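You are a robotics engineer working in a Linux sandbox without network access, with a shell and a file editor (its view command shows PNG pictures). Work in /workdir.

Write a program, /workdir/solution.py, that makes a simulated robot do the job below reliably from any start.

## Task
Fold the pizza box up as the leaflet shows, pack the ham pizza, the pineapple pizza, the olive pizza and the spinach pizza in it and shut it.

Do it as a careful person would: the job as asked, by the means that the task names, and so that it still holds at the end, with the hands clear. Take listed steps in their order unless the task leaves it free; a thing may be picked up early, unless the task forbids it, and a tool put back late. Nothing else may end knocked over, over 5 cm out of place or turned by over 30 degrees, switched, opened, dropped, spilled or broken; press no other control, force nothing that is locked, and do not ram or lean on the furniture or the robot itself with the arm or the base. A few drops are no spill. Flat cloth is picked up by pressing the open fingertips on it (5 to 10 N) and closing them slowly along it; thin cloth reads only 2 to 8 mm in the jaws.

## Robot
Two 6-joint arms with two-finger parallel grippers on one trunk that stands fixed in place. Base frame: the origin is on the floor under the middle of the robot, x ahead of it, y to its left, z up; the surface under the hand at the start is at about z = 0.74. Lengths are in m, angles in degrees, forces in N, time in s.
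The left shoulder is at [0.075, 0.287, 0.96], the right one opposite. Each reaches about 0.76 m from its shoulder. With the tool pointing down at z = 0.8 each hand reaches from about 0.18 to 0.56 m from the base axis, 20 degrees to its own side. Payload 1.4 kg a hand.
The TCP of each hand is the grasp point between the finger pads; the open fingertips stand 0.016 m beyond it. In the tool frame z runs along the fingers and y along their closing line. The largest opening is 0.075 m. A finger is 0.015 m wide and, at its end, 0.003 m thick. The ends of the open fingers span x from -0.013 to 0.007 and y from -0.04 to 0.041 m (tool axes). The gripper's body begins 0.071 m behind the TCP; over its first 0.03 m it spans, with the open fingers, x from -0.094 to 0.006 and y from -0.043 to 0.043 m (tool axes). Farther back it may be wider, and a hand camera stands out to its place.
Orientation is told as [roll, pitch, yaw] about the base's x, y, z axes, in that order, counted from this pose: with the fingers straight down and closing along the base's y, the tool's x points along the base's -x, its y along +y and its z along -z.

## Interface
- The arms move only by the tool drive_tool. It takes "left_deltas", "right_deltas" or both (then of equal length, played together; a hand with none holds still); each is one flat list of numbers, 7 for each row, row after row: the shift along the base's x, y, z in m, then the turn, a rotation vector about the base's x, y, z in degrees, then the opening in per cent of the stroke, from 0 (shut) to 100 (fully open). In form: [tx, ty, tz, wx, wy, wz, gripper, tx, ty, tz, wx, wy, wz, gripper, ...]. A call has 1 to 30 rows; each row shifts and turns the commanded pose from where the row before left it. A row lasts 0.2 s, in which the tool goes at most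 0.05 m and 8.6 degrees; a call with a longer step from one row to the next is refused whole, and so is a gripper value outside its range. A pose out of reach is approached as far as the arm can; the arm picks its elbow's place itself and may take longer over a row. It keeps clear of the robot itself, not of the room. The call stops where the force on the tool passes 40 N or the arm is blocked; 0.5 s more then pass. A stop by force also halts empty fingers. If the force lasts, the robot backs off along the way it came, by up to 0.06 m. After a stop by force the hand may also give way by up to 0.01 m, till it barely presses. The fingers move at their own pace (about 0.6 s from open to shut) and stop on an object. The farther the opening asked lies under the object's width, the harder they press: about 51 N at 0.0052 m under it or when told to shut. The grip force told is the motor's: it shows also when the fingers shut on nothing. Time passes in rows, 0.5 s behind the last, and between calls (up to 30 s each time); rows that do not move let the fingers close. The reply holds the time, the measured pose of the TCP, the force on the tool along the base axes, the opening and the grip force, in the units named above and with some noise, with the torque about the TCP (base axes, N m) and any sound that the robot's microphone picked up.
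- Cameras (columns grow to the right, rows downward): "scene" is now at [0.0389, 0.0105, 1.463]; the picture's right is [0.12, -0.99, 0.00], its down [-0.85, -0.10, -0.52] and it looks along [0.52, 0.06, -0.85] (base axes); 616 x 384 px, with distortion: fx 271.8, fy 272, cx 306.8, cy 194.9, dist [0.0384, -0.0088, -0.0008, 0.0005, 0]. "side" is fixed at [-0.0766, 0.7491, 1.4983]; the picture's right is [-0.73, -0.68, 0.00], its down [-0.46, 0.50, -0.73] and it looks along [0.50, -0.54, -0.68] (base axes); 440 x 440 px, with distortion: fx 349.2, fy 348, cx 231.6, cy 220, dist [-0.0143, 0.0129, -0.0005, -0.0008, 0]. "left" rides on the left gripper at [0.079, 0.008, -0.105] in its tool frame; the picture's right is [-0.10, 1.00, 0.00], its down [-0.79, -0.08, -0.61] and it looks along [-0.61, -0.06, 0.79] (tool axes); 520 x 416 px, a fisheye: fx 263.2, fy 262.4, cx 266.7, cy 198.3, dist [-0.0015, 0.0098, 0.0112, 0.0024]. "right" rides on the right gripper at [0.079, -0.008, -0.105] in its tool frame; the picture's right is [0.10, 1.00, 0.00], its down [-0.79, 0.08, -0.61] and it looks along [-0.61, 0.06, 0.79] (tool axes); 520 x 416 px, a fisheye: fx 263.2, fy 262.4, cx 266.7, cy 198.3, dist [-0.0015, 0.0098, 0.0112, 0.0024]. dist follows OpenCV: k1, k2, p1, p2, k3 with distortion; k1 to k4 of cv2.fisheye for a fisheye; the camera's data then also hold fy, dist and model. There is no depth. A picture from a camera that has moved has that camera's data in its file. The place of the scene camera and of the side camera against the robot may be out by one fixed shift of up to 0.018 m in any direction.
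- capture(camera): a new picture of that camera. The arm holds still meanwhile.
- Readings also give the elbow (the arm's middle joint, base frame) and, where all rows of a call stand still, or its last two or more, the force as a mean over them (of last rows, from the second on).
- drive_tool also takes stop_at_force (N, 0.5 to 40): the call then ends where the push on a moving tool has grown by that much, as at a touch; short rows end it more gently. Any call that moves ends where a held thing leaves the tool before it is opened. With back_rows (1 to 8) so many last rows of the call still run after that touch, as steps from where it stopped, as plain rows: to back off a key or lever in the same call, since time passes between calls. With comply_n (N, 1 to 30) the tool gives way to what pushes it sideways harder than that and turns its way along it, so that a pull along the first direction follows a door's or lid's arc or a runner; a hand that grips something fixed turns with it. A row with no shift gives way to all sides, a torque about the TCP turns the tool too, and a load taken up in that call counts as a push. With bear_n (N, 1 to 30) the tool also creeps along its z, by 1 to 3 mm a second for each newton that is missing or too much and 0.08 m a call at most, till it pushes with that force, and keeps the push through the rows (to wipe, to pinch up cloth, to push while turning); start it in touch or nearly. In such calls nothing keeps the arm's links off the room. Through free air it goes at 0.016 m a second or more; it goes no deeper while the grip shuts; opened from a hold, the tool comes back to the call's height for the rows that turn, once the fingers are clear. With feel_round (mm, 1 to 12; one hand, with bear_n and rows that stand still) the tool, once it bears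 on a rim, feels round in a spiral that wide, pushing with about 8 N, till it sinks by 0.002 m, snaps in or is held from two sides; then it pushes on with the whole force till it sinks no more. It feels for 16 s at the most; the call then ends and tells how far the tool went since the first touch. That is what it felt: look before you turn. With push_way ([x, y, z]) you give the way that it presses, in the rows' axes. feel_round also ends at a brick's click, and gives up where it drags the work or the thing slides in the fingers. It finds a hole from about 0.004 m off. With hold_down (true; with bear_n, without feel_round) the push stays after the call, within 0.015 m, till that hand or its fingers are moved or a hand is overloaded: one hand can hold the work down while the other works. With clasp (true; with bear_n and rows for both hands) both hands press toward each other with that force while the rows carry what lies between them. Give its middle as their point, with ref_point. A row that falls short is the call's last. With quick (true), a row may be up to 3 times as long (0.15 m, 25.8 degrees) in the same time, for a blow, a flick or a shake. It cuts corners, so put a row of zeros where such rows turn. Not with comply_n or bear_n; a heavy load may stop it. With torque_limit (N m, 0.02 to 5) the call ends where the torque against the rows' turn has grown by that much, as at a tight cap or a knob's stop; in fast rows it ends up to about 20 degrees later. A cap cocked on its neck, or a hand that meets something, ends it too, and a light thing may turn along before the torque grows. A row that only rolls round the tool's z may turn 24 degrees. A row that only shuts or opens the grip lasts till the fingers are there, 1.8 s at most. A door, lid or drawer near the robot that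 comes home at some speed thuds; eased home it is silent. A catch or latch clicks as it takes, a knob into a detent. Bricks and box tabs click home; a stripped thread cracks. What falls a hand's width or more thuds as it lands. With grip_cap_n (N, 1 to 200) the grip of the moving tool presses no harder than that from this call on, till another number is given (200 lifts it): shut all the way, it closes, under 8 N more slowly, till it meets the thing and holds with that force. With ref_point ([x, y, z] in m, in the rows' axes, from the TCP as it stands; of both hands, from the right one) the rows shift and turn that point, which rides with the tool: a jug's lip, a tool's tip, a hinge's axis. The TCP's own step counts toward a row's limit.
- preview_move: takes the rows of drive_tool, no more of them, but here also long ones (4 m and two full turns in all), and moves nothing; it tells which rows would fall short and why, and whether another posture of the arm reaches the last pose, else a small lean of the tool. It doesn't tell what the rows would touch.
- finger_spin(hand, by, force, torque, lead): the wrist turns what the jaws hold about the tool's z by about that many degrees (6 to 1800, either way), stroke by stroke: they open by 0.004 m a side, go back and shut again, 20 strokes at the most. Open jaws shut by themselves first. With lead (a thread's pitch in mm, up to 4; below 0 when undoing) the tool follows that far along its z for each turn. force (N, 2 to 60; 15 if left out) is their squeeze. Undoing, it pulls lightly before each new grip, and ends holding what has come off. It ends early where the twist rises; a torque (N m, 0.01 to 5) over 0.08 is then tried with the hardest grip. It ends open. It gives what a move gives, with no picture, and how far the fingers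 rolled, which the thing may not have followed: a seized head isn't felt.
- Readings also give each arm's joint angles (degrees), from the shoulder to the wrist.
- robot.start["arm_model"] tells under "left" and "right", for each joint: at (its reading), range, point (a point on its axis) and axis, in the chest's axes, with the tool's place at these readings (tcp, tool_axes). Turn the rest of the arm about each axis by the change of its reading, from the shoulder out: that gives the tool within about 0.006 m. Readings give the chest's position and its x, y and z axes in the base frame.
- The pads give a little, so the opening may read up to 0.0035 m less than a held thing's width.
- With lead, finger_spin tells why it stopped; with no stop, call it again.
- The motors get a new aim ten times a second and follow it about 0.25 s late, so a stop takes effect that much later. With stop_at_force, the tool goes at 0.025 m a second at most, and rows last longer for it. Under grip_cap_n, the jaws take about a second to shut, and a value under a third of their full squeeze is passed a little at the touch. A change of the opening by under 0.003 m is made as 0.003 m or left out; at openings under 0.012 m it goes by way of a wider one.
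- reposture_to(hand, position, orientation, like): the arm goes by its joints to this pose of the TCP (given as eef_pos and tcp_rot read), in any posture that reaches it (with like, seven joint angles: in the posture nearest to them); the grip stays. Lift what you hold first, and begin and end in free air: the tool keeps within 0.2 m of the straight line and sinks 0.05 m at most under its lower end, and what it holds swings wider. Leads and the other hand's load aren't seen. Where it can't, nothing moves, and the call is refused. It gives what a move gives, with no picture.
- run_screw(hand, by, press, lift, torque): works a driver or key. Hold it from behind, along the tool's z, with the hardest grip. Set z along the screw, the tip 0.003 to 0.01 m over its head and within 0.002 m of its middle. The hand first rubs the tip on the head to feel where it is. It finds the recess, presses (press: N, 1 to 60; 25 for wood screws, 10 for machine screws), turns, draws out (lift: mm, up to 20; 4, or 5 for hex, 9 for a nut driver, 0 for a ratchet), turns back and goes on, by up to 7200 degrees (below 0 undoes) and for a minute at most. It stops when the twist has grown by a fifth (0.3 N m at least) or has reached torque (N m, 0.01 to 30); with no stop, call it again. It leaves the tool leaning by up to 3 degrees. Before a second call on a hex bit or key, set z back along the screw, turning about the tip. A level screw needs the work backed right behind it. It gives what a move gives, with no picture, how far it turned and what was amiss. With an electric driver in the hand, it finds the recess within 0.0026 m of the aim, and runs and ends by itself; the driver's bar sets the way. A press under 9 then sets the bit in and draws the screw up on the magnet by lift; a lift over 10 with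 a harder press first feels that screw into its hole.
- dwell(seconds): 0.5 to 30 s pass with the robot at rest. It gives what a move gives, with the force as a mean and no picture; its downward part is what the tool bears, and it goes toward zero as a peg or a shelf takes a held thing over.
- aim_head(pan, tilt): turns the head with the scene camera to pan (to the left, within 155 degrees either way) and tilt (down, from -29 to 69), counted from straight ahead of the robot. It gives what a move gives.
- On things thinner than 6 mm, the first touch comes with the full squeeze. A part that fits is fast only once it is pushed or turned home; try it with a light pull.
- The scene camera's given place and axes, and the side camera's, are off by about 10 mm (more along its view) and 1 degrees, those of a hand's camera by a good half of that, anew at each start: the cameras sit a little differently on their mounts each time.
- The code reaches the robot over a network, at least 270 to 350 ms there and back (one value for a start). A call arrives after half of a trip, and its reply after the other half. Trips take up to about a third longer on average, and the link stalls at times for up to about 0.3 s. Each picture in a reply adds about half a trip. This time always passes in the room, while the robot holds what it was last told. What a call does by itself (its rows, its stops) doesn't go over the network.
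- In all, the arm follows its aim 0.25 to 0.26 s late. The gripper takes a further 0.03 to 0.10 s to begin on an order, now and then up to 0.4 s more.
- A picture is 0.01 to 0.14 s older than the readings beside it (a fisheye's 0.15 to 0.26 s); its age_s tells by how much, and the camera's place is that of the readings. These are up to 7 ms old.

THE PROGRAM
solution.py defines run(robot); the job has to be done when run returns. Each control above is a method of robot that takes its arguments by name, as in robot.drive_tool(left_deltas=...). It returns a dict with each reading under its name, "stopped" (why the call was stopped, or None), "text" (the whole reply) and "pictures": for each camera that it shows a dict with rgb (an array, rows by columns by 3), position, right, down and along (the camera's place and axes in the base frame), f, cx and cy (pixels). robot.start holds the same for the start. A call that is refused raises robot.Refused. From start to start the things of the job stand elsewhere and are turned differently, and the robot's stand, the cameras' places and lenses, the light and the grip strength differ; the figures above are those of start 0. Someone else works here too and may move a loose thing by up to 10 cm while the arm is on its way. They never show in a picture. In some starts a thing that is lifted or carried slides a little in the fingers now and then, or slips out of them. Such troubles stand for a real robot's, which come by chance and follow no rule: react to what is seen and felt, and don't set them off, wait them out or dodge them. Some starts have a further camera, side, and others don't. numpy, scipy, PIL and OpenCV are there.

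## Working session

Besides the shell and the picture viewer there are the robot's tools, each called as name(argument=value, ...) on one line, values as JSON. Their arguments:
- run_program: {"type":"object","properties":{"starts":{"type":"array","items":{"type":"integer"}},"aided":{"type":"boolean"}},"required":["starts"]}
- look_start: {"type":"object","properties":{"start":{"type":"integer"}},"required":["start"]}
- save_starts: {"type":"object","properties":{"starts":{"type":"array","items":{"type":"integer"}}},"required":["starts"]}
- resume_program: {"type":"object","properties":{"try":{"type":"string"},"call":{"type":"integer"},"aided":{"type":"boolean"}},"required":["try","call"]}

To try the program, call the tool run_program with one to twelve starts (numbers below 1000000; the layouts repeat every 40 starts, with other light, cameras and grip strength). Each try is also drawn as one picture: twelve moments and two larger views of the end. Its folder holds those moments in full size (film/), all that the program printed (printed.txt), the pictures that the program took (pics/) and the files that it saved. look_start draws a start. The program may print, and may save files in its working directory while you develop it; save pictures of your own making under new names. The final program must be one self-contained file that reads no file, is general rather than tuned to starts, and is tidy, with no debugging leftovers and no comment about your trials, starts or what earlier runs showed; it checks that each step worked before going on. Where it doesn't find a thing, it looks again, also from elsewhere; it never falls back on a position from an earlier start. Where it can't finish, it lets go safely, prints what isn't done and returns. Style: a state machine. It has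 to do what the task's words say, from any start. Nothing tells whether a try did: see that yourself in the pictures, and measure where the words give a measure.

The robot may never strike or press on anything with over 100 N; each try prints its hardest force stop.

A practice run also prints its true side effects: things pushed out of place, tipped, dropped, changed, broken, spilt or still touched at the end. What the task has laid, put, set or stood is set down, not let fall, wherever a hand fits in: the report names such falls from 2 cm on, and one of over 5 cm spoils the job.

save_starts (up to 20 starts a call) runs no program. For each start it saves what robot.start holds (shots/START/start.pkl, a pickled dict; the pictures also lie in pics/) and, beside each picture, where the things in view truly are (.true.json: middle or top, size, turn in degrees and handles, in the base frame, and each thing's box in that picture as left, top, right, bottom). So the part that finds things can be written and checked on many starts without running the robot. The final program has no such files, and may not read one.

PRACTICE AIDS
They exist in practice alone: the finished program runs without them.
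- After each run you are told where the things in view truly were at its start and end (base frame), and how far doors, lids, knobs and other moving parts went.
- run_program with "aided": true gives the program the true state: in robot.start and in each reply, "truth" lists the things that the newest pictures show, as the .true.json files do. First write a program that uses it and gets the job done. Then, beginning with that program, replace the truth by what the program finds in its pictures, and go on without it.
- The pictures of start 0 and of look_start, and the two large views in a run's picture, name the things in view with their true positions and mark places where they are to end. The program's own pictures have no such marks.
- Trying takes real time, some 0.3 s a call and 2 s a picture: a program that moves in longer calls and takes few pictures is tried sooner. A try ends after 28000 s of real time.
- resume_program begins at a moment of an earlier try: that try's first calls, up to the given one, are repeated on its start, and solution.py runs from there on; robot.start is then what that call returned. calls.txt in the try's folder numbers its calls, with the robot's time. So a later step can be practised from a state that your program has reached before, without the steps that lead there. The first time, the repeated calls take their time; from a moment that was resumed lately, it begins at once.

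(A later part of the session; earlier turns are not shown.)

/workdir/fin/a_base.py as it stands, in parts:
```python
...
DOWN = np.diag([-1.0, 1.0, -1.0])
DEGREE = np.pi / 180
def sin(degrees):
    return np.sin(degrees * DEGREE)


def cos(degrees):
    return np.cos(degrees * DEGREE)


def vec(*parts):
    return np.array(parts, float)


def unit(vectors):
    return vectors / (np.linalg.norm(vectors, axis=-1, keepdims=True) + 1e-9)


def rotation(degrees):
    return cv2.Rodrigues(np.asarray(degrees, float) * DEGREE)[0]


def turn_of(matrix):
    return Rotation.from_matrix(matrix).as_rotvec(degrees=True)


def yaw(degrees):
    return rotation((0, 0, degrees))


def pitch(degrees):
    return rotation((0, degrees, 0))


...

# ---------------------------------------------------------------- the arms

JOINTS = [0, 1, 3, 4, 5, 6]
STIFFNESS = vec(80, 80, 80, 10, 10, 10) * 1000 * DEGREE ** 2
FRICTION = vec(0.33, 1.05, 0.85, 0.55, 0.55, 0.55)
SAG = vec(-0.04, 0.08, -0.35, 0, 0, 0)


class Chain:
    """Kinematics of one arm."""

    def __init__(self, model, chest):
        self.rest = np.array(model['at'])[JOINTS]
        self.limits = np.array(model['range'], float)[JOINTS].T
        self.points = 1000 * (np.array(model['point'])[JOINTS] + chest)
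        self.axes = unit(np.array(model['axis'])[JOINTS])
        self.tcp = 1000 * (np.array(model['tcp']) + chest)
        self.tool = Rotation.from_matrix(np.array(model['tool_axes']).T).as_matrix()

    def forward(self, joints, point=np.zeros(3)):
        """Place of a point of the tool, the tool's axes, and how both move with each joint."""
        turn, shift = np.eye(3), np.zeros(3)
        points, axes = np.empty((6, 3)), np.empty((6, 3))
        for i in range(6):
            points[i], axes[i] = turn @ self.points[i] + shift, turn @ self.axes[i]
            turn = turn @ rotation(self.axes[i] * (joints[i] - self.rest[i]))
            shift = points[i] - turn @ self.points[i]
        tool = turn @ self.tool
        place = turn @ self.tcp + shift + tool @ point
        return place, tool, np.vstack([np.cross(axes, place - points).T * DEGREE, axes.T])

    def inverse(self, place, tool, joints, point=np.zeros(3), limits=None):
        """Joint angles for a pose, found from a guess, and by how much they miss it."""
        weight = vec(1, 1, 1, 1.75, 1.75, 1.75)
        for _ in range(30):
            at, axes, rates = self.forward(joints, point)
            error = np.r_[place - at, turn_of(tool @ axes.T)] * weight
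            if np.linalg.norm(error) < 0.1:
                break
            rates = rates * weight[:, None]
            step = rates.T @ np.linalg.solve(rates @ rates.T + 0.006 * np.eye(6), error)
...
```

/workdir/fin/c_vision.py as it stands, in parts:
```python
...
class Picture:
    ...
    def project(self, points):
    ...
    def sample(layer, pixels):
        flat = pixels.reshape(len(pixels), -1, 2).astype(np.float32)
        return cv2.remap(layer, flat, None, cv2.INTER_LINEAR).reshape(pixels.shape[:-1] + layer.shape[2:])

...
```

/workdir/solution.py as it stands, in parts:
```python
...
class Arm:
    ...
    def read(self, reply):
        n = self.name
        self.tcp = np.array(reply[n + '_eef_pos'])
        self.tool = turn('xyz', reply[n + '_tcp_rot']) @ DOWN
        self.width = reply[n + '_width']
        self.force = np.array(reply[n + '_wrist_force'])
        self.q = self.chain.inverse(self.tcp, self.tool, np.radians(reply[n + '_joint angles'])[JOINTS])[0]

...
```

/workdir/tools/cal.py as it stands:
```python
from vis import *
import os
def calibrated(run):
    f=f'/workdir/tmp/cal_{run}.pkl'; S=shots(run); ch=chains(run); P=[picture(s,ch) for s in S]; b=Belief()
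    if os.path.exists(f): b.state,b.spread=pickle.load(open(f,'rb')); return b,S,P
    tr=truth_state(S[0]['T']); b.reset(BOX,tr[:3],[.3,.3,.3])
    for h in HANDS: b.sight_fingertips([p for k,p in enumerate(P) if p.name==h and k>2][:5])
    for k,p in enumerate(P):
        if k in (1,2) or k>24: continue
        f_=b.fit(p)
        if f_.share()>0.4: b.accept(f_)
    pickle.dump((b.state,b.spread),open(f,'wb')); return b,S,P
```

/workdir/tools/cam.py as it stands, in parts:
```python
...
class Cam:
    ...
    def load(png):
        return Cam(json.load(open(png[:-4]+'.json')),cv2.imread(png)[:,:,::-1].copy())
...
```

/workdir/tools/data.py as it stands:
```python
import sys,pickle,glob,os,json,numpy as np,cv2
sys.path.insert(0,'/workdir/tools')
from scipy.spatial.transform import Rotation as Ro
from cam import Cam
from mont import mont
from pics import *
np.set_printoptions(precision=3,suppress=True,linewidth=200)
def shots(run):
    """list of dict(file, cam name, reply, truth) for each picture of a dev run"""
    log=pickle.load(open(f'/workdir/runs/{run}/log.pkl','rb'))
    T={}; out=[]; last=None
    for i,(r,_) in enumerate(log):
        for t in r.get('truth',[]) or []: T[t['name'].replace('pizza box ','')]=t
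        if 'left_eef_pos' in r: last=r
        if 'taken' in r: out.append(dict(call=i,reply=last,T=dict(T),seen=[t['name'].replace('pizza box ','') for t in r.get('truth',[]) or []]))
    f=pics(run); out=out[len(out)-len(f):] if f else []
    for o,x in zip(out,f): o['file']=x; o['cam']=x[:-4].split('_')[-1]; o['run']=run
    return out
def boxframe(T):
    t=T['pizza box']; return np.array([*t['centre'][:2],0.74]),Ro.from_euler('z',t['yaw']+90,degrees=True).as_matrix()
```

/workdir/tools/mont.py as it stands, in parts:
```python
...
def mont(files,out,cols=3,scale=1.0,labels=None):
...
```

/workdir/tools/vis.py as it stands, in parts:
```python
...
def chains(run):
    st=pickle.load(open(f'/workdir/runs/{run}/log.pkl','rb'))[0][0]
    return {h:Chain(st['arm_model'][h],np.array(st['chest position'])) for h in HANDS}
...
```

View /workdir/tmp/m.png

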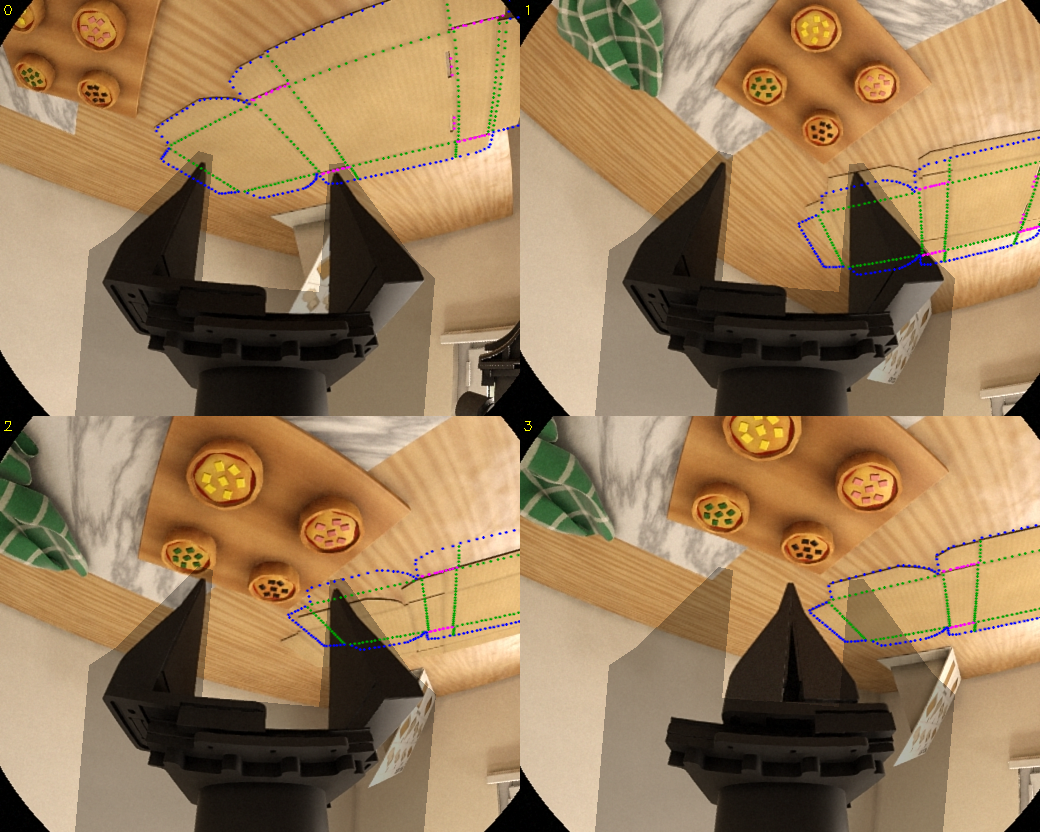

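```bash
cd /workdir
for r in 020 031 053 061; do echo "=== $r"; f=$(ls -d runs/${r}_*)/solution.py; sed -n '/^def run/,$p' $f; cat $(ls -d runs/${r}_*)/printed.txt | head -36 | cut -c1-130; done; python3 -c "
import pickle,numpy as np
np.set_printoptions(precision=3,suppress=True)
s=pickle.load(open('shots/0/start.pkl','rb'))
m=s['arm_model']['left']
for k in m: print(k,np.array(m[k]).tolist())
print(s['arm_model']['right']['range'])
print(s.keys())"
```

```text
=== 020
def run(robot):
    b=B(robot,('019_start0',35)); b.frame=b.box(); P=b.P
    f=Flap(b,'left',(-50,-94),(0,-1),48); F=27; d=18; f.t0=1.5
    f.go('shut',f.pose(d,0,48+d,F,share=0.2,grip=True),cap=18,hold=3)
    w=1000*f.a.width
    f.go('roll',f.pose(d,-27,w-3,F,grip=True),cap=18)
    for d,roll,w0,w1 in ((21,48,66,52),(28,35,66,35),(28,35,60,20)):
        t=-0 
        f.go('off',[f.pose(d,-15,70,5),f.pose(d,-5,75,0,z=12)],hold=1)
        f.go('land',f.pose(d,-3,75,F),hold=1)
        f.go('shut',f.pose(d,-3,w0,F,grip=True),cap=12,hold=4)
        for s in (1/3,2/3,1):
            f.go('roll',f.pose(d,-roll*s,w0+(w1-w0)*s,F,grip=True),cap=12)
        if f.a.width<0.02: break
    b.pic('left')
    b.save()
36 shut L[-52 -87 2] e[-3 0 -1] F[-2 2 -23] M[-9 -2 0] w67/15 | 372 139 741 -1 ls=74 
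37 roll L[-55 -73 1] e[-6 2 -2] F[-2 3 -22] M[-8 0 0] w62/9 | 372 140 741 -1 rs=38 
38 off L[-46 -75 12] e[4 -3 0] F[5 -4 -2] M[1 0 0] w75/0 | 373 140 741 -1 rs=14 
39 land L[-51 -69 2] e[-1 3 -1] F[2 -4 -28] M[-10 0 1] w75/0 | 373 140 741 -1  
40 shut L[-49 -68 2] e[1 4 -1] F[-2 4 -25] M[-10 -1 -1] w73/14 | 373 140 741 -1 rs=15 
41 roll L[-51 -65 1] e[-1 7 -2] F[-1 4 -24] M[-10 -1 -2] w70/8 | 373 140 741 -1 rs=35 
42 roll L[-52 -65 1] e[-2 7 -2] F[1 3 -24] M[-5 -1 -2] w62/7 | 373 140 741 -1 rs=59 
43 roll L[-54 -66 -2] e[-4 6 -5] F[0 0 -30] M[-3 2 -1] w53/7 | 373 140 741 -1 rs=83 
44 off L[-48 -69 13] e[3 -3 1] F[5 -5 -2] M[1 0 1] w75/0 | 374 141 742 -1 ls=73 rs=39 
45 land L[-53 -64 2] e[-2 2 -1] F[2 -3 -28] M[-10 0 1] w75/0 | 374 141 741 -1  
46 shut L[-52 -63 2] e[-1 3 -1] F[-2 2 -26] M[-8 -1 0] w59/4 | 374 141 741 -1 rs=56 
47 roll L[-53 -61 2] e[-2 5 -1] F[-1 1 -25] M[-9 -1 0] w42/2 | 374 141 741 -1 rs=85 
48 roll L[-55 -59 1] e[-4 7 -2] F[-2 2 -25] M[-7 0 1] w32/8 | 374 141 741 -1 rs=108 
49 roll L[-56 -67 1] e[-5 -1 -2] F[1 -2 -31] M[0 2 -1] w17/7 | 374 141 741 -1 rbe=-5 rfe=-5 rs=138 
=== 031
def run(robot):
    b=B(robot,('030_start0',65)); b.frame=b.box(); P=b.P
    f=Flap(b,'left',(0,94),(0,1),48)
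    overfold(b,f)
    b.pic(); b.frame=b.box()
    ears(b)
    b.pic(); b.frame=b.box()
    drag(b,418-1000*b.frame[0][0],Z(-45))
    f=prebend(b)
    R=lambda t,s=-15:lean((-1,0),t)@Z(-90)@Y(s)
    hold=lambda z,F=0:P(0,-40,z,lean((0,-1),28),F=(0,0,-F))
    b.go('',left=P(-190,20,10,R(0),70,-1))
    b.go('hold',right=[hold(100),hold(8),hold(3,18)],hold=1)
    for hs,dep,N in (((0,10,25),16,3),((15,12,28),16,3),((30,12,30),16,2),((50,14,32),16,1),((70,16,36),14,0),((88,22,42),11,0)):
        p,t=chain(*hs,45)
        r=np.array([-cos(sum(hs)),0,sin(sum(hs))])
        if sum(hs)>95: p=chain(*hs,32)[0]-2*t; dep=0
        b.go('lift%d'%hs[0],left=P(*(p+[0,20,-dep]),R(0),60,-1,F=-N*r+2*t,sp=0.06))
    b.go('off',left=[P(-140,20,75,R(0),60,-1),P(-140,20,115,R(0),60,-1)],hold=1)
    R=Z(-90)@Y(-15)
    Q=lambda x,z,gap,F=(0,0),**k:P(-89+x,15,z,R,gap,1,F=(F[0],0,F[1]),sp=0.06,**k)
    b.go('',left=[Q(-72,115,30),Q(-72,66,30)],hold=1)
    b.go('a',left=[Q(-50,70,30,(2,1)),Q(-25,77,36,(2,1)),Q(0,79,40,(3,-1))])
    b.go('b',left=[Q(20,73,40,(2,-3)),Q(31,63,40,(1,-4))])
    b.go('c',left=[Q(33,52,39,(0,-5)),Q(32,43,37,(-1,-5))])
    b.pic('left')
    b.go('d',left=[Q(28,34,32,(-1,-4))])
    b.go('e',left=[Q(23,26,27,(0,-3))])
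    b.go('f',left=[Q(15,20,18,(0,-2))])
    b.pic('left')
    b.go('g',left=[Q(8.5,17,10,(0,0),grip=True)],hold=3,cap=30)
    b.pic('left')
    b.go('open',left=[Q(20,17,35)],hold=2,cap=200)
    b.go('up',left=[Q(20,100,35)],hold=2,cap=200)
    b.pic()
    b.save()
67 land L[-7 69 1] e[-7 5 -2] F[5 0 -29] M[11 2 -1] w75/0 | 376 145 741 -2 ls=73 rs=81 
68 shut L[-7 64 1] e[-7 0 -2] F[4 -4 -27] M[2 0 1] w34/0 | 376 145 741 -2 ls=113 
69 held L[-6 80 5] e[-6 16 2] F[2 -3 -23] M[-4 1 0] w3/14 | 376 145 741 -2 lbe=-2 lfe=-2 ls=135 
70 off L[10 68 97] e[9 1 -3] F[1 1 2] M[0 1 0] w75/0 | 376 142 741 -1 ls=79 lbe=0 lfe=0 
75 150 L[-120 82 39] e[-50 17 -1] F[15 -2 -3] M[0 0 -1] w0/39 | 381 141 741 -2 lfe=25 ls=95 
77 off L[-121 77 97] e[10 2 -1] F[0 1 2] M[-1 0 -1] w0/39 | 382 141 741 -3 lfe=11 ls=79 
79 150 L[74 90 37] e[14 21 -3] F[-7 -2 1] M[0 1 0] w0/39 | 381 141 741 -2 ls=100 
81 off L[114 83 97] e[9 5 -1] F[1 0 2] M[-1 1 0] w0/39 | 383 142 741 -3 lbe=3 lfe=10 ls=80 
86 150 R[-87 -76 43] e[-18 -8 3] F[8 5 -3] M[0 -1 0] w0/39 | 384 142 741 -3 ls=79 rfe=114 rs=91 
88 off R[-121 -76 100] e[6 7 2] F[0 1 3] M[-1 1 0] w0/39 | 384 142 741 -3 rfe=72 rs=81 
90 150 R[64 -68 39] e[4 -4 0] F[-9 -7 0] M[0 -1 -1] w0/40 | 384 142 741 -3 rbe=154 rs=91 
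92 off R[116 -71 95] e[7 0 -4] F[1 1 3] M[0 1 1] w0/39 | 384 142 741 -3 rbe=90 rs=80 
96 drag L[8 3 2] e[-1 1 -1] F[13 -2 -11] M[1 0 0] w0/39 | 412 139 741 -2 rbe=89 rfe=71 
97 up L[14 -1 96] e[8 -2 -4] F[1 0 3] M[1 0 0] w0/39 | 412 139 741 -2  
100 land L[-130 28 1] e[-4 3 -2] F[3 2 -28] M[0 8 -1] w70/0 | 412 139 742 -2  
level 2 0.49
106 shut L[-142 28 1] e[-5 3 -2] F[9 2 -26] M[0 6 -1] w61/13 | 411 139 742 -2  
107 roll L[-128 28 2] e[-3 3 -1] F[9 0 -24] M[1 6 0] w58/10 | 411 139 742 -2 iw=27 wt=16 
108 off L[-125 25 11] e[0 0 -1] F[-5 2 3] M[0 -1 0] w75/0 | 411 139 742 -2 iw=7 wt=0 
109 land L[-127 28 0] e[-6 3 -3] F[4 0 -28] M[0 9 1] w75/0 | 411 139 742 -2  
110 shut L[-127 28 1] e[-6 3 -2] F[8 0 -24] M[0 9 -1] w64/13 | 411 139 742 -2 iw=8 wt=2 
111 roll L[-123 28 2] e[-2 3 -1] F[7 -2 -24] M[1 4 0] w55/7 | 411 139 742 -2 iw=52 lfe=11 ls=72 wt=12 
112 off L[-123 25 11] e[-2 0 -1] F[-4 2 2] M[0 -1 1] w75/0 | 411 139 742 -2 iw=23 wt=2 
114 hold R[-7 -48 0] e[-8 -8 -3] F[4 6 -22] M[0 3 0] w0/39 | 411 139 741 -2  
115 lift0 L[-183 21 11] e[-3 1 -1] F[6 0 3] M[0 0 0] w60/2 | 411 139 741 -2 iw=26 wt=3 
116 lift15 L[-165 21 35] e[1 1 -3] F[5 0 5] M[1 0 0] w60/2 | 411 139 741 -2 fw=4 iw=46 lfe=14 ls=59 wt=11 
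117 lift30 L[-150 22 53] e[-1 1 -4] F[5 1 6] M[-1 1 0] w60/1 | 411 139 741 -2 fw=16 iw=50 lfe=26 ls=45 wt=13 
118 lift50 L[-130 22 71] e[-9 2 -5] F[9 0 1] M[0 1 -1] w60/1 | 411 139 741 -2 fw=36 iw=45 lfe=44 ls=41 rfe=72 rs=79 wt=12 
119 lift70 L[-105 22 80] e[-15 2 -1] F[9 -1 -1] M[0 -1 -1] w60/2 | 411 139 741 -2 fw=54 iw=46 lfe=66 ls=48 rfe=77 rs=75 wt=13 
120 lift88 L[-70 22 76] e[-10 2 3] F[7 -3 -4] M[0 -2 -1] w60/0 | 411 139 741 -2 fw=76 iw=56 lfe=87 ls=65 rfe=85 rs=74 wt=15 
121 off L[-135 17 116] e[4 -3 1] F[0 -2 4] M[1 1 0] w60/0 | 411 139 741 -2 fw=34 iw=27 lfe=56 ls=66 rfe=72 wt=4 
123 a L[-79 14 80] e[9 -1 1] F[8 -2 0] M[-1 1 -1] w38/0 | 411 139 741 -2 fw=79 iw=44 lfe=86 ls=63 rfe=86 rs=73 wt=10 
124 b L[-55 14 66] e[2 -1 3] F[7 -1 -7] M[-1 1 -1] w38/0 | 411 139 741 -2 fw=96 iw=54 lfe=110 ls=73 rfe=112 rs=74 wt=14 
125 c L[-54 14 62] e[2 -1 19] F[4 0 -24] M[-1 4 0] w38/0 | 411 139 741 -2 fw=97 iw=56 lfe=113 ls=74 rfe=115 rs=73 wt=15 
127 d L[-55 14 57] e[5 -1 23] F[3 -2 -27] M[-1 4 0] w32/0 | 411 139 741 -2 iw=58 lfe=115 ls=75 rfe=117 rs=74 wt=17 
128 e L[-56 13 55] e[9 -2 29] F[4 -3 -30] M[-1 4 1] w27/0 | 411 139 741 -2 fw=96 iw=60 lfe=116 ls=76 rfe=118 rs=75 wt=19 
=== 053
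def run(robot):
    b=B(robot,('052_start0',263)); b.frame=b.box(); P=b.P; R=RF; v=0
    b.strict=False
    a=b.L; w=a.want
    a.want.gap=0.01
    b.go('off',left=[w.but(push=np.zeros(3),grip=False,gap=0.01),w.but(push=np.zeros(3),grip=False,gap=0.04)],hold=2,cap=200)
    b.go('up',left=a.want.but(place=a.want.place+[0,0,0.1],speed=0.15))
    b.pic('left'); b.show('free')
    b.frame=b.box()
    b.go('look',left=P(100,60,200,Y(-45)@X(20),75),hold=2); b.pic('left')
    b.go('look',left=P(90,150,120,Z(35)@Y(-70),75),hold=2); b.pic('left')
    b.go('back',left=P(0,0,120),hold=1)
    drag(b,-195)
    b.go('look',left=P(200,0,170,Y(-10),75),hold=2); b.pic('left')
    b.go('away',left=P(50,300,240),hold=2); b.pic(); b.show('end')
    b.save()
264 off L[-70 -66 60] e[7 -2 4] F[1 -1 -4] M[4 -1 -1] w40/0 | 433 142 742 -1 fw=89 iw=91 lbe=93 lfe=90 ls=89 rbe=92 rfe=90 rs=89 w
265 up L[-75 -64 155] e[5 1 -2] F[1 -1 2] M[1 1 0] w40/0 | 436 142 741 -1  
266 free | 436 142 741 -1  
267 look L[99 60 198] e[-1 0 -2] F[8 -2 1] M[0 -2 1] w75/0 | 436 142 741 -1  
269 look L[87 150 113] e[-3 0 -7] F[1 0 -3] M[0 -2 1] w75/0 | 436 142 741 -1  
271 back L[3 2 118] e[3 2 -2] F[10 -4 1] M[-1 1 -1] w0/39 | 436 142 741 -1  
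273 drag L[-63 8 4] e[2 0 1] F[-8 0 -10] M[0 0 1] w0/39 | 303 137 741 0  
274 up L[-56 6 99] e[6 -3 -1] F[0 0 3] M[0 1 -1] w0/39 | 303 137 741 0  
275 look L[200 -1 171] e[0 -1 1] F[14 -4 4] M[1 0 -1] w75/0 | 303 137 741 0  
277 away L[52 302 237] e[2 2 -3] F[5 3 4] M[0 0 0] w0/39 | 303 137 741 0  
278 end | 303 137 741 0  
=== 061
def run(robot):
    b=B(robot,('059_start0',370)); b.frame=b.box(); P=b.P
    b.strict=False
    for name,u,v in (('ham pizza',33,34),('olive pizza',-31,34),('pineapple pizza',33,-32),('spinach pizza',-31,-32)):
        pack(b,name,u,v)
    b.go('away',right=P(0,-250,200),hold=2,cap=200); b.pic(); b.show('end')
    b.save()
372 down R[89 -196 16] e[0 0 0] F[0 1 -3] M[1 -1 1] w75/0 | 321 129 741 0 bw=39 fw=89 iw=92 lbe=93 lfe=90 llw=88 ls=89 flap=69 rbe
373 grip R[88 -195 15] e[-1 1 -1] F[0 1 -4] M[0 -1 0] w44/3 | 321 129 741 0  
374 lift R[91 -194 110] e[2 2 0] F[1 1 3] M[-1 1 1] w44/4 | 321 129 741 0  
375 over R[30 33 41] e[-3 -1 -2] F[-1 -2 -2] M[0 -2 -1] w44/3 | 321 129 741 0  
376 set R[29 33 12] e[-4 -1 6] F[-1 -2 -5] M[0 -2 -1] w44/4 | 321 129 741 0  
[29. 33. 12.] 0
377 open R[31 30 13] e[-2 -2 7] F[1 0 -1] M[0 0 0] w61/0 | 321 131 741 0  
378 up R[22 25 101] e[3 3 -4] F[0 2 3] M[-1 0 -1] w62/0 | 321 131 741 0  
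[28. 35. 12.] 0
380 down R[174 -230 16] e[1 -2 0] F[-2 -1 -2] M[0 -1 0] w73/0 | 321 131 741 0  
381 grip R[174 -230 16] e[1 -2 0] F[0 0 -5] M[0 -1 1] w43/5 | 321 131 741 0  
382 lift R[175 -229 105] e[2 -1 -5] F[1 1 4] M[0 1 0] w43/4 | 321 131 741 0  
383 over R[-36 32 39] e[-5 -2 -4] F[-1 -1 -2] M[1 -1 -1] w43/5 | 321 131 741 0  
384 set R[-34 36 14] e[-3 2 8] F[1 1 -6] M[1 -1 0] w43/5 | 321 131 741 0  
[-36.  38.  12.] 0
385 open R[-31 34 15] e[-3 2 9] F[1 0 0] M[0 0 0] w61/0 | 317 133 741 -1  
STOP None ["right hand out of reach, approached as far as the arm can: row 1 (row 1: the arm would meet the robot's body; short by
386 up R[-30 35 11] e[0 0 0] F[1 3 2] M[-1 0 -1] w61/0 | 317 133 741 -1  
[-39.  40.  12.] 0
388 down R[40 -245 19] e[-1 -3 3] F[0 0 -4] M[0 -1 1] w75/0 | 317 87 741 5 bw=37 
389 grip R[40 -246 18] e[-1 -3 2] F[1 -1 -4] M[0 -1 0] w40/8 | 317 87 741 5  
390 lift R[45 -245 114] e[4 -2 4] F[1 0 4] M[0 1 0] w40/6 | 317 87 741 5  
391 over R[29 -34 45] e[-4 -2 2] F[-1 -1 -2] M[1 -1 -1] w40/6 | 317 87 741 5  
392 set R[29 -35 14] e[-4 -3 8] F[0 -1 -7] M[1 0 0] w40/7 | 317 87 741 5  
[ 29.3507 -31.6786  12.    ] 1
393 open R[33 -33 11] e[0 -1 5] F[1 0 -2] M[0 -1 -1] w61/0 | 317 87 741 5  
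394 up R[23 -36 108] e[5 5 4] F[1 2 3] M[-1 0 -1] w61/0 | 317 87 741 5  
[ 31.5174 -29.8606  12.    ] 0
396 down R[123 -286 20] e[0 -5 4] F[0 -1 -3] M[1 -1 0] w75/0 | 317 87 741 5  
397 grip R[122 -286 18] e[-1 -4 2] F[-1 1 -3] M[0 -1 0] w42/6 | 317 87 741 5  
398 lift R[127 -286 113] e[4 -4 3] F[2 0 4] M[0 1 1] w42/6 | 317 87 741 5  
399 over R[-36 -36 43] e[-5 -4 0] F[-1 -1 -3] M[1 -1 -1] w42/6 | 317 87 741 5  
STOP None ["right hand out of reach, approached as far as the arm can: row 1 (row 1: the arm would meet the robot's body; short by
400 set R[-33 -34 39] e[0 0 0] F[0 0 -4] M[1 -1 -1] w42/6 | 317 87 741 5  
[-32.762  -30.2598  40.    ] 1
STOP None ["right hand out of reach, approached as far as the arm can: row 1 (row 1: the arm would meet the robot's body; short by
at [41.27, 11.02, 0.0, 86.71, 81.96, 89.58, 40.63]
range [[-148.0, 173.0], [-88.0, 118.0], [0.0, 0.0], [2.0, 175.0], [-88.0, 88.0], [2.0, 178.0], [-118.0, 118.0]]
point [[0.06, 0.3, -0.0409], [0.075, 0.2868, 0.0], [0.075, 0.2868, 0.0], [0.1129, 0.2535, 0.2591], [0.3015, 0.088, 0.2856], [0.3315, 0.0617, 0.2118], [0.3017, 0.0875, 0.1763]]
axis [[0.0, 0.0, -1.0], [0.6596, 0.7516, 0.0], [0.0, 0.0, 0.0], [0.6596, 0.7516, 0.0], [0.6596, 0.7516, 0.0], [0.7516, -0.6596, 0.0053], [0.0009, 0.0091, 1.0]]
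slides [False, False, False, False, False, False, False]
tcp [0.2576, 0.0868, 0.0454]
tool_axes [[-0.9999, 0.0112, 0.0008], [0.0112, 0.9999, -0.0091], [-0.0009, -0.0091, -1.0]]
[[-148.0, 173.0], [-88.0, 118.0], [0.0, 0.0], [2.0, 175.0], [-88.0, 88.0], [2.0, 178.0], [-118.0, 118.0]]
dict_keys(['stopped', 'text', 'clock', 'left_eef_pos', 'left_tcp_rot', 'left_wrist_force', 'left_moment', 'left_width', 'left_grasp_force', 'left_joint angles', 'left_elbow', 'right_eef_pos', 'right_tcp_rot', 'right_wrist_force', 'right_moment', 'right_width', 'right_grasp_force', 'right_joint angles', 'right_elbow', 'chest position', 'chest axes', 'head pan, tilt', 'pictures', 'arm_model'])
```

```bash
cd /workdir; python3 - <<'E'
s=open('fin/a_base.py').read()
a=s.index('# ---------------------------------------------------------------- the arms')
s=s[:a]+'''# ---------------------------------------------------------------- the arms

JOINTS = [0, 1, 3, 4, 5, 6]
STIFFNESS = vec(80, 80, 80, 10, 10, 10) * 1000 * DEGREE ** 2
FRICTION = vec(0.3, 1.1, 0.87, 0.6, 0.6, 0.56)
SAG = vec(0, 0.12, 0.05, 0.05, 0, 0)


class Chain:
    """Kinematics of one arm, for one posture or for many at once."""

    def __init__(self, model, chest):
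        self.rest = np.array(model['at'])[JOINTS]
        self.limits = np.array(model['range'], float)[JOINTS].T
        self.points = 1000 * (np.array(model['point'])[JOINTS] + chest)
        self.axes = unit(np.array(model['axis'])[JOINTS])
        self.spins = np.cross(np.eye(3), self.axes[:, None])
        self.tcp = 1000 * (np.array(model['tcp']) + chest)
        self.tool = Rotation.from_matrix(np.array(model['tool_axes']).T).as_matrix()

    def forward(self, joints, point=np.zeros(3)):
        """Place of a point of the tool, the tool's axes, and how both move with each joint."""
        angles = (joints - self.rest)[..., None, None]
        steps = np.eye(3) + sin(angles) * self.spins + (1 - cos(angles)) * (self.spins @ self.spins)
        turn, shift = np.eye(3), np.zeros(3)
        points, axes = np.empty((2, *joints.shape, 3))
        for i in range(6):
            points[..., i, :], axes[..., i, :] = turn @ self.points[i] + shift, turn @ self.axes[i]
            turn = turn @ steps[..., i, :, :]
            shift = points[..., i, :] - turn @ self.points[i]
        tool = turn @ self.tool
        place = turn @ self.tcp + shift + turned(tool, point)
        rates = np.concatenate([np.cross(axes, place[..., None, :] - points) * DEGREE, axes], -1)
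        return place, tool, np.swapaxes(rates, -1, -2)

    def inverse(self, place, tool, joints=None, point=np.zeros(3), limits=None):
        """Joint angles for a pose, found from a guess, and by how much they miss it."""
        if joints is None:
            way = place - self.points[0]
            swing = -np.arctan2(way[..., 1], way[..., 0]) / DEGREE
            roll = (swing + np.arctan2(-tool[..., 0, 1], tool[..., 1, 1]) / DEGREE + 180) % 360 - 180
            joints = np.stack(np.broadcast_arrays(swing, 30.0, 90.0, 60.0, 90.0, roll), -1)
        weight = vec(1, 1, 1, 1.75, 1.75, 1.75)
        for _ in range(16):
            at, axes, rates = self.forward(joints, point)
            error = np.concatenate([place - at, turn_of(tool @ np.swapaxes(axes, -1, -2))], -1) * weight
            if np.abs(error).max() < 0.05:
                break
            rates = np.swapaxes(rates * weight[:, None], -1, -2)
            step = np.linalg.solve(rates @ np.swapaxes(rates, -1, -2) + 0.01 * np.eye(6), rates @ error[..., None])[..., 0]
            joints = joints + step / np.maximum(np.abs(step).max(-1, keepdims=True) / 20, 1)
            if limits is not None:
                joints = np.clip(joints, *limits)
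        return joints, np.linalg.norm(error, axis=-1)
'''
s=s.replace('''def turn_of(matrix):''','''def turned(matrices, vectors):
    return (matrices @ vectors[..., None])[..., 0]


def turn_of(matrix):''')
s=s.replace('''def turn_of(matrix):
    return Rotation.from_matrix(matrix).as_rotvec(degrees=True)''','''def turn_of(matrices):
    """Rotation vectors, in degrees."""
    sine = (matrices - np.swapaxes(matrices, -1, -2))[..., (2, 0, 1), (1, 2, 0)] / 2
    angle = np.arctan2(np.linalg.norm(sine, axis=-1), (np.trace(matrices, axis1=-2, axis2=-1) - 1) / 2)
    return unit(sine) * angle[..., None] / DEGREE''')
s=s.replace("+ 1e-9)\n\n\ndef rotation","+ 1e-12)\n\n\ndef rotation")
open('fin/a_base.py','w').write(s)
E
cat > tools/t6.py <<'E'
from vis import *
import time
ch=chains('064_start0')['left']; rng=np.random.default_rng(0)
q=np.c_[rng.uniform(-20,60,5000),rng.uniform(0,60,5000),rng.uniform(30,130,5000),rng.uniform(0,88,5000),rng.uniform(50,130,5000),rng.uniform(-110,110,5000)]
p,R,J=ch.forward(q); ok=(R[:,2,2]<-0.2)&(p[:,0]>150)
t=time.time(); q2,m=ch.inverse(p[ok],R[ok]); print(time.time()-t,ok.sum(),(m>1).mean(),(np.abs(q2-q[ok]).max(1)>1).mean())
t=time.time()
for i in range(200): ch.inverse(p[i],R[i],q[i]+2)
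print((time.time()-t)/200)
print(turn_of(rotation((10,-20,30))),turn_of(np.eye(3)))
E
python3 tools/t6.py
cat > exp.py <<'E'
import re,pickle
def run(robot):
    out=[]; st=robot.start
    X=lambda a:rotation((a,0,0))
    for h,y in (('left',140),('right',80)):
        p0=1000*np.array(st[h+'_eef_pos']); R0=Rotation.from_euler('xyz',st[h+'_tcp_rot'],degrees=True).as_matrix()@DOWN
        other='right' if h=='left' else 'left'; s=1 if other=='left' else -1
        st=robot.drive_tool(**{other+'_deltas':[0,0.04*s,0,0,0,0,100]*8,h+'_deltas':[0,0,0,0,0,0,100]*8})
        p0=1000*np.array(st[h+'_eef_pos']); R0=Rotation.from_euler('xyz',st[h+'_tcp_rot'],degrees=True).as_matrix()@DOWN
        L=[(yaw(0),'0'),(pitch(-25),'p-25'),(pitch(10),'p10'),(pitch(-70),'p-70'),(yaw(25),'y25'),(yaw(35)@pitch(-24),'pizza')]
        if h=='left': L+=[(yaw(-90),'-90'),(pitch(-20)@yaw(-90)@pitch(-15),'-90l20'),(pitch(-45)@yaw(-90)@pitch(-20),'-90l45'),(yaw(-70),'-70'),(yaw(-110),'-110'),(pitch(-22)@yaw(80),'lf'),(X(40),'r40')]
        else: L=L[1:2]+L[5:]+[(X(25)@pitch(-5)@yaw(160),'rf'),(pitch(-8)@yaw(90)@pitch(-27),'hold')]
        for R,name in L:
            R=R@DOWN
            for z in (760,800,860):
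                p=vec(380,y,z); w=turn_of(R@R0.T)
                if name=='rf': w=-unit(w)*(360-np.linalg.norm(w)) if w[2]<0 else w
                rows=[*((p-p0)/1000),*w,100]+[-0.008,0,0,0,0,0,100]*29
                r=robot.preview_move(**{h+'_deltas':[float(x) for x in rows]})
                out.append((h,name,R,p,r['text']))
    pickle.dump(out,open('probe.pkl','wb'))
    print(out[0][-1][:1500])
E
cat fin/a_base.py exp.py > solution.py
```

```text
0.11931109428405762 4264 0.0 0.00023452157598499062
0.0005206596851348877
[ 10. -20.  30.] [0. 0. 0.]
```

run_program(starts=[0])

```text
start 0: the program ran to its end; ended at 24 s after 53 calls; force stops 0; side effects: none; picture: runs/066_start0/film.png
truly, at the start (base frame, m): pizza box middle [0.373, 0.142, 0.741], turned -92.0 degrees; ham pizza middle [0.41, -0.065, 0.759], turned 70.0 degrees; pizza box inside top [0.374, 0.142, 0.743], turned -92.0 degrees; pineapple pizza middle [0.379, -0.15, 0.759], turned 140.0 degrees; olive pizza middle [0.494, -0.096, 0.759], turned -150.0 degrees; spinach pizza middle [0.463, -0.181, 0.759], turned -80.0 degrees; small beech board middle [0.437, -0.123, 0.745], turned 70.0 degrees; pizza box right front ear middle [0.254, 0.028, 0.741], turned to -0.0 degrees (shut 90.0, open 0.0); pizza box front wall middle [0.26, 0.146, 0.741], turned to -0.0 degrees (shut 90.0, open 0.0); pizza box wall top middle [0.232, 0.147, 0.741], turned to -0.0 degrees (shut 90.0, open 0.0); pizza box inner wall middle [0.205, 0.148, 0.741], turned to 0.0 degrees (shut 90.0, open 0.0); pizza box right side middle [0.369, 0.024, 0.741], turned to 0.0 degrees (shut 90.0, open 0.0); pizza box left front ear middle [0.262, 0.264, 0.741], turned to -0.0 degrees (shut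 90.0, open 0.0); pizza box left side middle [0.376, 0.261, 0.741], turned to 0.0 degrees (shut 90.0, open 0.0); napkin middle [0.536, -0.398, 0.759], its own corners [[0.519, -0.476, 0.741], [0.457, -0.378, 0.741], [0.627, -0.301, 0.741], [0.66, -0.479, 0.741]], 32% lying open; pizza box right back ear middle [0.482, 0.021, 0.741], turned to 0.0 degrees (shut 90.0, open 0.0)
truly, at the end (base frame, m): pizza box middle [0.373, 0.142, 0.741], turned -92.0 degrees; ham pizza middle [0.41, -0.065, 0.759], turned 70.0 degrees; pizza box inside top [0.374, 0.142, 0.743], turned -92.0 degrees; pineapple pizza middle [0.379, -0.15, 0.759], turned 140.0 degrees; olive pizza middle [0.494, -0.096, 0.759], turned -150.0 degrees; spinach pizza middle [0.463, -0.181, 0.759], turned -80.0 degrees; pizza box left front ear middle [0.262, 0.264, 0.741], turned to -0.0 degrees (shut 90.0, open 0.0); napkin middle [0.536, -0.398, 0.759], its own corners [[0.519, -0.476, 0.741], [0.457, -0.378, 0.741], [0.627, -0.301, 0.741], [0.66, -0.479, 0.741]], 32% lying open; pizza box left side middle [0.376, 0.261, 0.741], turned to 0.0 degrees (shut 90.0, open 0.0); pizza box wall top middle [0.232, 0.147, 0.741], turned to -0.0 degrees (shut 90.0, open 0.0); pizza box front wall middle [0.26, 0.146, 0.741], turned to -0.0 degrees (shut 90.0, open 0.0); pizza box inner wall middle [0.205, 0.148, 0.741], turned to 0.0 degrees (shut 90.0, open 0.0); pizza box left back ear middle [0.489, 0.257, 0.741], turned to 0.0 degrees (shut 90.0, open 0.0); pizza box back wall middle [0.486, 0.139, 0.741], turned to -0.0 degrees (shut 90.0, open 0.0); box leaflet middle [0.638, 0.548, 0.873], turned -75.0 degrees
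truly, parts that move: pizza box right front ear turns from 90 (shut) to 0 (open) degrees: -0 at the start, -0 to -0 on the way, -0 at the end; pizza box front wall turns from 90 (shut) to 0 (open) degrees: -0 at the start, -0 to -0 on the way, -0 at the end; pizza box wall top turns from 90 (shut) to 0 (open) degrees: -0 at the start, -0 to -0 on the way, -0 at the end; pizza box inner wall turns from 90 (shut) to 0 (open) degrees: 0 at the start, 0 to 0 on the way, 0 at the end; pizza box right side turns from 90 (shut) to 0 (open) degrees: 0 at the start, 0 to 0 on the way, 0 at the end; pizza box left front ear turns from 90 (shut) to 0 (open) degrees: -0 at the start, -0 to -0 on the way, -0 at the end; pizza box left side turns from 90 (shut) to 0 (open) degrees: 0 at the start, 0 to 0 on the way, 0 at the end; pizza box right back ear turns from 90 (shut) to 0 (open) degrees: 0 at the start, 0 to 0 on the way, 0 at the end
left hand would fall short: row 28, 29, 30 (row 28: the arm would meet the robot's body; short by 0.008 m and 0.0 degrees; no clear posture reaches the last pose from here)
```

```bash
cd /workdir; cat > tools/t7.py <<'E'
from vis import *
import re
out=pickle.load(open('runs/066_start0/probe.pkl','rb'))
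for h,n,R,p,t in out:
    m=re.search(r'row (\d+): ([^;]*);',t)
    if not m: print(h,n,p[2],t[:80]); continue
    x=380-8*(int(m[1])-1)+4; p=vec(x,p[1],p[2]); cam=p+R@vec(79,0,-105); w=p+R@vec(-44,0,-130)
    print(h,n,p[2],'tcp x',x,'cam',cam[[0,2]].round(),'wrist',w[[0,2]].round(),m[2][:40])
E
python3 tools/t7.py
```

```text
left 0 760.0 tcp x 168 cam [ 89. 865.] wrist [212. 890.] the arm would meet the robot's body
left 0 800.0 tcp x 168 cam [ 89. 905.] wrist [212. 930.] the arm would meet the robot's body
left 0 860.0 tcp x 168 cam [ 89. 965.] wrist [212. 990.] the arm would meet the robot's body
left p-25 760.0 tcp x 304 cam [188. 822.] wrist [289. 896.] the arm would meet the robot's body
left p-25 800.0 tcp x 288 cam [172. 862.] wrist [273. 936.] the arm would meet the robot's body
left p-25 860.0 tcp x 168 cam [ 52. 922.] wrist [153. 996.] the arm would meet the robot's body
left p10 760.0 tcp x 160 cam [100. 877.] wrist [226. 880.] the arm would meet the robot's body
left p10 800.0 tcp x 168 cam [108. 917.] wrist [234. 920.] the arm would meet the robot's body
left p10 860.0 tcp x 168 cam [108. 977.] wrist [234. 980.] the arm would meet the robot's body
left p-70 760.0 tcp x 384 cam [258. 722.] wrist [277. 846.] the arm would meet the robot's body
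left p-70 800.0 tcp x 304 cam [178. 762.] wrist [197. 886.] the arm would meet the robot's body
left p-70 860.0 tcp x 320 cam [194. 822.] wrist [213. 946.] the arm would meet the robot's body
left y25 760.0 tcp x 192 cam [120. 865.] wrist [232. 890.] the arm would meet the robot's body
left y25 800.0 tcp x 192 cam [120. 905.] wrist [232. 930.] the arm would meet the robot's body
left y25 860.0 tcp x 184 cam [112. 965.] wrist [224. 990.] the arm would meet the robot's body
left pizza 760.0 tcp x 288 cam [194. 824.] wrist [278. 897.] the arm would meet the robot's body
left pizza 800.0 tcp x 224 cam [130. 864.] wrist [214. 937.] the arm would meet the robot's body
left pizza 860.0 tcp x 192 cam [ 98. 924.] wrist [182. 997.] the arm would meet the robot's body
left -90 760.0 tcp x 224 cam [224. 865.] wrist [224. 890.] the arm would meet the robot's body
left -90 800.0 tcp x 224 cam [224. 905.] wrist [224. 930.] the arm would meet the robot's body
left -90 860.0 tcp x 200 cam [200. 965.] wrist [200. 990.] the arm would meet the robot's body
left -90l20 760.0 tcp x 248 cam [220. 836.] wrist [201. 889.] the arm would meet the robot's body
left -90l20 800.0 tcp x 248 cam [220. 876.] wrist [201. 929.] the arm would meet the robot's body
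left -90l20 860.0 tcp x 208 cam [180. 936.] wrist [161. 989.] the arm would meet the robot's body
left -90l45 760.0 tcp x 296 cam [245. 811.] wrist [199. 857.] the arm would meet the robot's body
left -90l45 800.0 tcp x 272 cam [221. 851.] wrist [175. 897.] the arm would meet the robot's body
left -90l45 860.0 tcp x 248 cam [197. 911.] wrist [151. 957.] the arm would meet the robot's body
left -70 760.0 tcp x 224 cam [197. 865.] wrist [239. 890.] the arm would meet the robot's body
left -70 800.0 tcp x 224 cam [197. 905.] wrist [239. 930.] the arm would meet the robot's body
left -70 860.0 tcp x 208 cam [181. 965.] wrist [223. 990.] the arm would meet the robot's body
left -110 760.0 tcp x 256 cam [283. 865.] wrist [241. 890.] the arm would meet the robot's body
left -110 800.0 tcp x 256 cam [283. 905.] wrist [241. 930.] the arm would meet the robot's body
left -110 860.0 tcp x 208 cam [235. 965.] wrist [193. 990.] the arm would meet the robot's body
left lf 760.0 tcp x 248 cam [196. 852.] wrist [206. 883.] joint 6 at its end (1 is at the shoulder
left lf 800.0 tcp x 248 cam [196. 892.] wrist [206. 923.] joint 6 at its end (1 is at the shoulder
left lf 860.0 tcp x 248 cam [196. 952.] wrist [206. 983.] joint 6 at its end (1 is at the shoulder
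left r40 760.0 tcp x 264 cam [185. 840.] wrist [308. 860.] the arm would meet the robot's body
left r40 800.0 tcp x 168 cam [ 89. 880.] wrist [212. 900.] the arm would meet the robot's body
left r40 860.0 tcp x 384 cam [305. 940.] wrist [428. 960.] joint 4 at its end (1 is at the shoulder
right p-25 760.0 tcp x 304 cam [188. 822.] wrist [289. 896.] the arm would meet the robot's body
right p-25 800.0 tcp x 288 cam [172. 862.] wrist [273. 936.] the arm would meet the robot's body
right p-25 860.0 tcp x 168 cam [ 52. 922.] wrist [153. 996.] the arm would meet the robot's body
right pizza 760.0 tcp x 280 cam [186. 824.] wrist [270. 897.] the arm would meet the robot's body
right pizza 800.0 tcp x 264 cam [170. 864.] wrist [254. 937.] the arm would meet the robot's body
right pizza 860.0 tcp x 192 cam [ 98. 924.] wrist [182. 997.] the arm would meet the robot's body
right rf 760.0 tcp x 280 cam [345. 849.] wrist [227. 880.] the arm would meet the robot's body
right rf 800.0 tcp x 280 cam [345. 889.] wrist [227. 920.] the arm would meet the robot's body
right rf 860.0 tcp x 216 cam [281. 949.] wrist [163. 980.] the arm would meet the robot's body
right hold 760.0 tcp x 240 cam [232. 817.] wrist [221. 894.] the arm would meet the robot's body
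right hold 800.0 tcp x 232 cam [224. 857.] wrist [213. 934.] the arm would meet the robot's body
right hold 860.0 tcp x 208 cam [200. 917.] wrist [189. 994.] the arm would meet the robot's body
```

```bash
cd /workdir; cat > tools/t7.py <<'E'
from vis import *
import re
out=pickle.load(open('runs/066_start0/probe.pkl','rb'))
SL=[(16,-6,5,3,1),(-2,-20,6,8,1),(-20,-30,6,16,1),(-38,-34,6,22,1),(-55,-36,6,27,1),(-72,-36,6,27,1),(-72,-94,6,43,0),(-101,-94,6,45,0),(-135,-76,-12,30,0),(-175,-76,-12,30,0),(-215,-76,-12,30,0),(-100,68,104,20,0),(-125,60,104,20,0)]
def pts(g): return np.array([(x,s*(y+k*g/2),z) for z,a,b,y,k in SL for x in (a,b) for s in (-1,1)],float)
P=pts(75)
def room(p,R):
    q=p+P@R.T; d=np.c_[q[:,0]-160,q[:,2]-848]; return (np.linalg.norm(np.maximum(d,0),axis=1)+np.minimum(d.max(1),0)).min()
for h,n,R,p,t in out:
    m=re.search(r'row (\d+): ([^;]*);',t)
    if not m or 'body' not in m[2]: continue
    x=380-8*(int(m[1])-1)+4
    xm=next((xx for xx in range(400,100,-2) if room(vec(xx,p[1],p[2]),R)<0),0)
    print('%s %s %d: %d model %d (%+d)'%(h[0],n,p[2],x,xm,xm-x),end=' | ' if p[2]<850 else '\n')
E
python3 tools/t7.py
```

```text
l 0 760: 168 model 164 (-4) | l 0 800: 168 model 164 (-4) | l 0 860: 168 model 164 (-4)
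l p-25 760: 304 model 306 (+2) | l p-25 800: 288 model 296 (+8) | l p-25 860: 168 model 156 (-12)
l p10 760: 160 model 166 (+6) | l p10 800: 168 model 166 (-2) | l p10 860: 168 model 166 (-2)
l p-70 760: 384 model 356 (-28) | l p-70 800: 304 model 312 (+8) | l p-70 860: 320 model 312 (-8)
l y25 760: 192 model 192 (+0) | l y25 800: 192 model 190 (-2) | l y25 860: 184 model 180 (-4)
l pizza 760: 288 model 290 (+2) | l pizza 800: 224 model 218 (-6) | l pizza 860: 192 model 180 (-12)
l -90 760: 224 model 224 (+0) | l -90 800: 224 model 218 (-6) | l -90 860: 200 model 200 (+0)
l -90l20 760: 248 model 246 (-2) | l -90l20 800: 248 model 242 (-6) | l -90l20 860: 208 model 202 (-6)
l -90l45 760: 296 model 288 (-8) | l -90l45 800: 272 model 262 (-10) | l -90l45 860: 248 model 224 (-24)
l -70 760: 224 model 222 (-2) | l -70 800: 224 model 216 (-8) | l -70 860: 208 model 198 (-10)
l -110 760: 256 model 232 (-24) | l -110 800: 256 model 226 (-30) | l -110 860: 208 model 200 (-8)
l r40 760: 264 model 262 (-2) | l r40 800: 168 model 164 (-4) | r p-25 760: 304 model 306 (+2) | r p-25 800: 288 model 296 (+8) | r p-25 860: 168 model 156 (-12)
r pizza 760: 280 model 290 (+10) | r pizza 800: 264 model 218 (-46) | r pizza 860: 192 model 180 (-12)
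r rf 760: 280 model 272 (-8) | r rf 800: 280 model 220 (-60) | r rf 860: 216 model 194 (-22)
r hold 760: 240 model 234 (-6) | r hold 800: 232 model 230 (-2) | r hold 860: 208 model 198 (-10)
```

```bash
cd /workdir; cat > tools/t8.py <<'E'
from cal import *
ims=[]
for run in CAL:
    b,S,P=calibrated(run); p=P[0]; b.place(p)
    X,Y=np.meshgrid(np.arange(1100,0,-4.),np.arange(700,-500,-4.),indexing='ij')
    im=p.sample(p.rgb,p.project(np.stack([X,Y,0*X+740],-1)))[:,:,::-1].copy()
    for x in (200,800,900): cv2.line(im,(0,(1100-x)//4),(300,(1100-x)//4),(255,0,0))
    ims.append(im)
mont(ims,'tmp/m.png',6,1,[r[4:] for r in CAL])
E
python3 tools/t8.py
```

```text
(no output)
```

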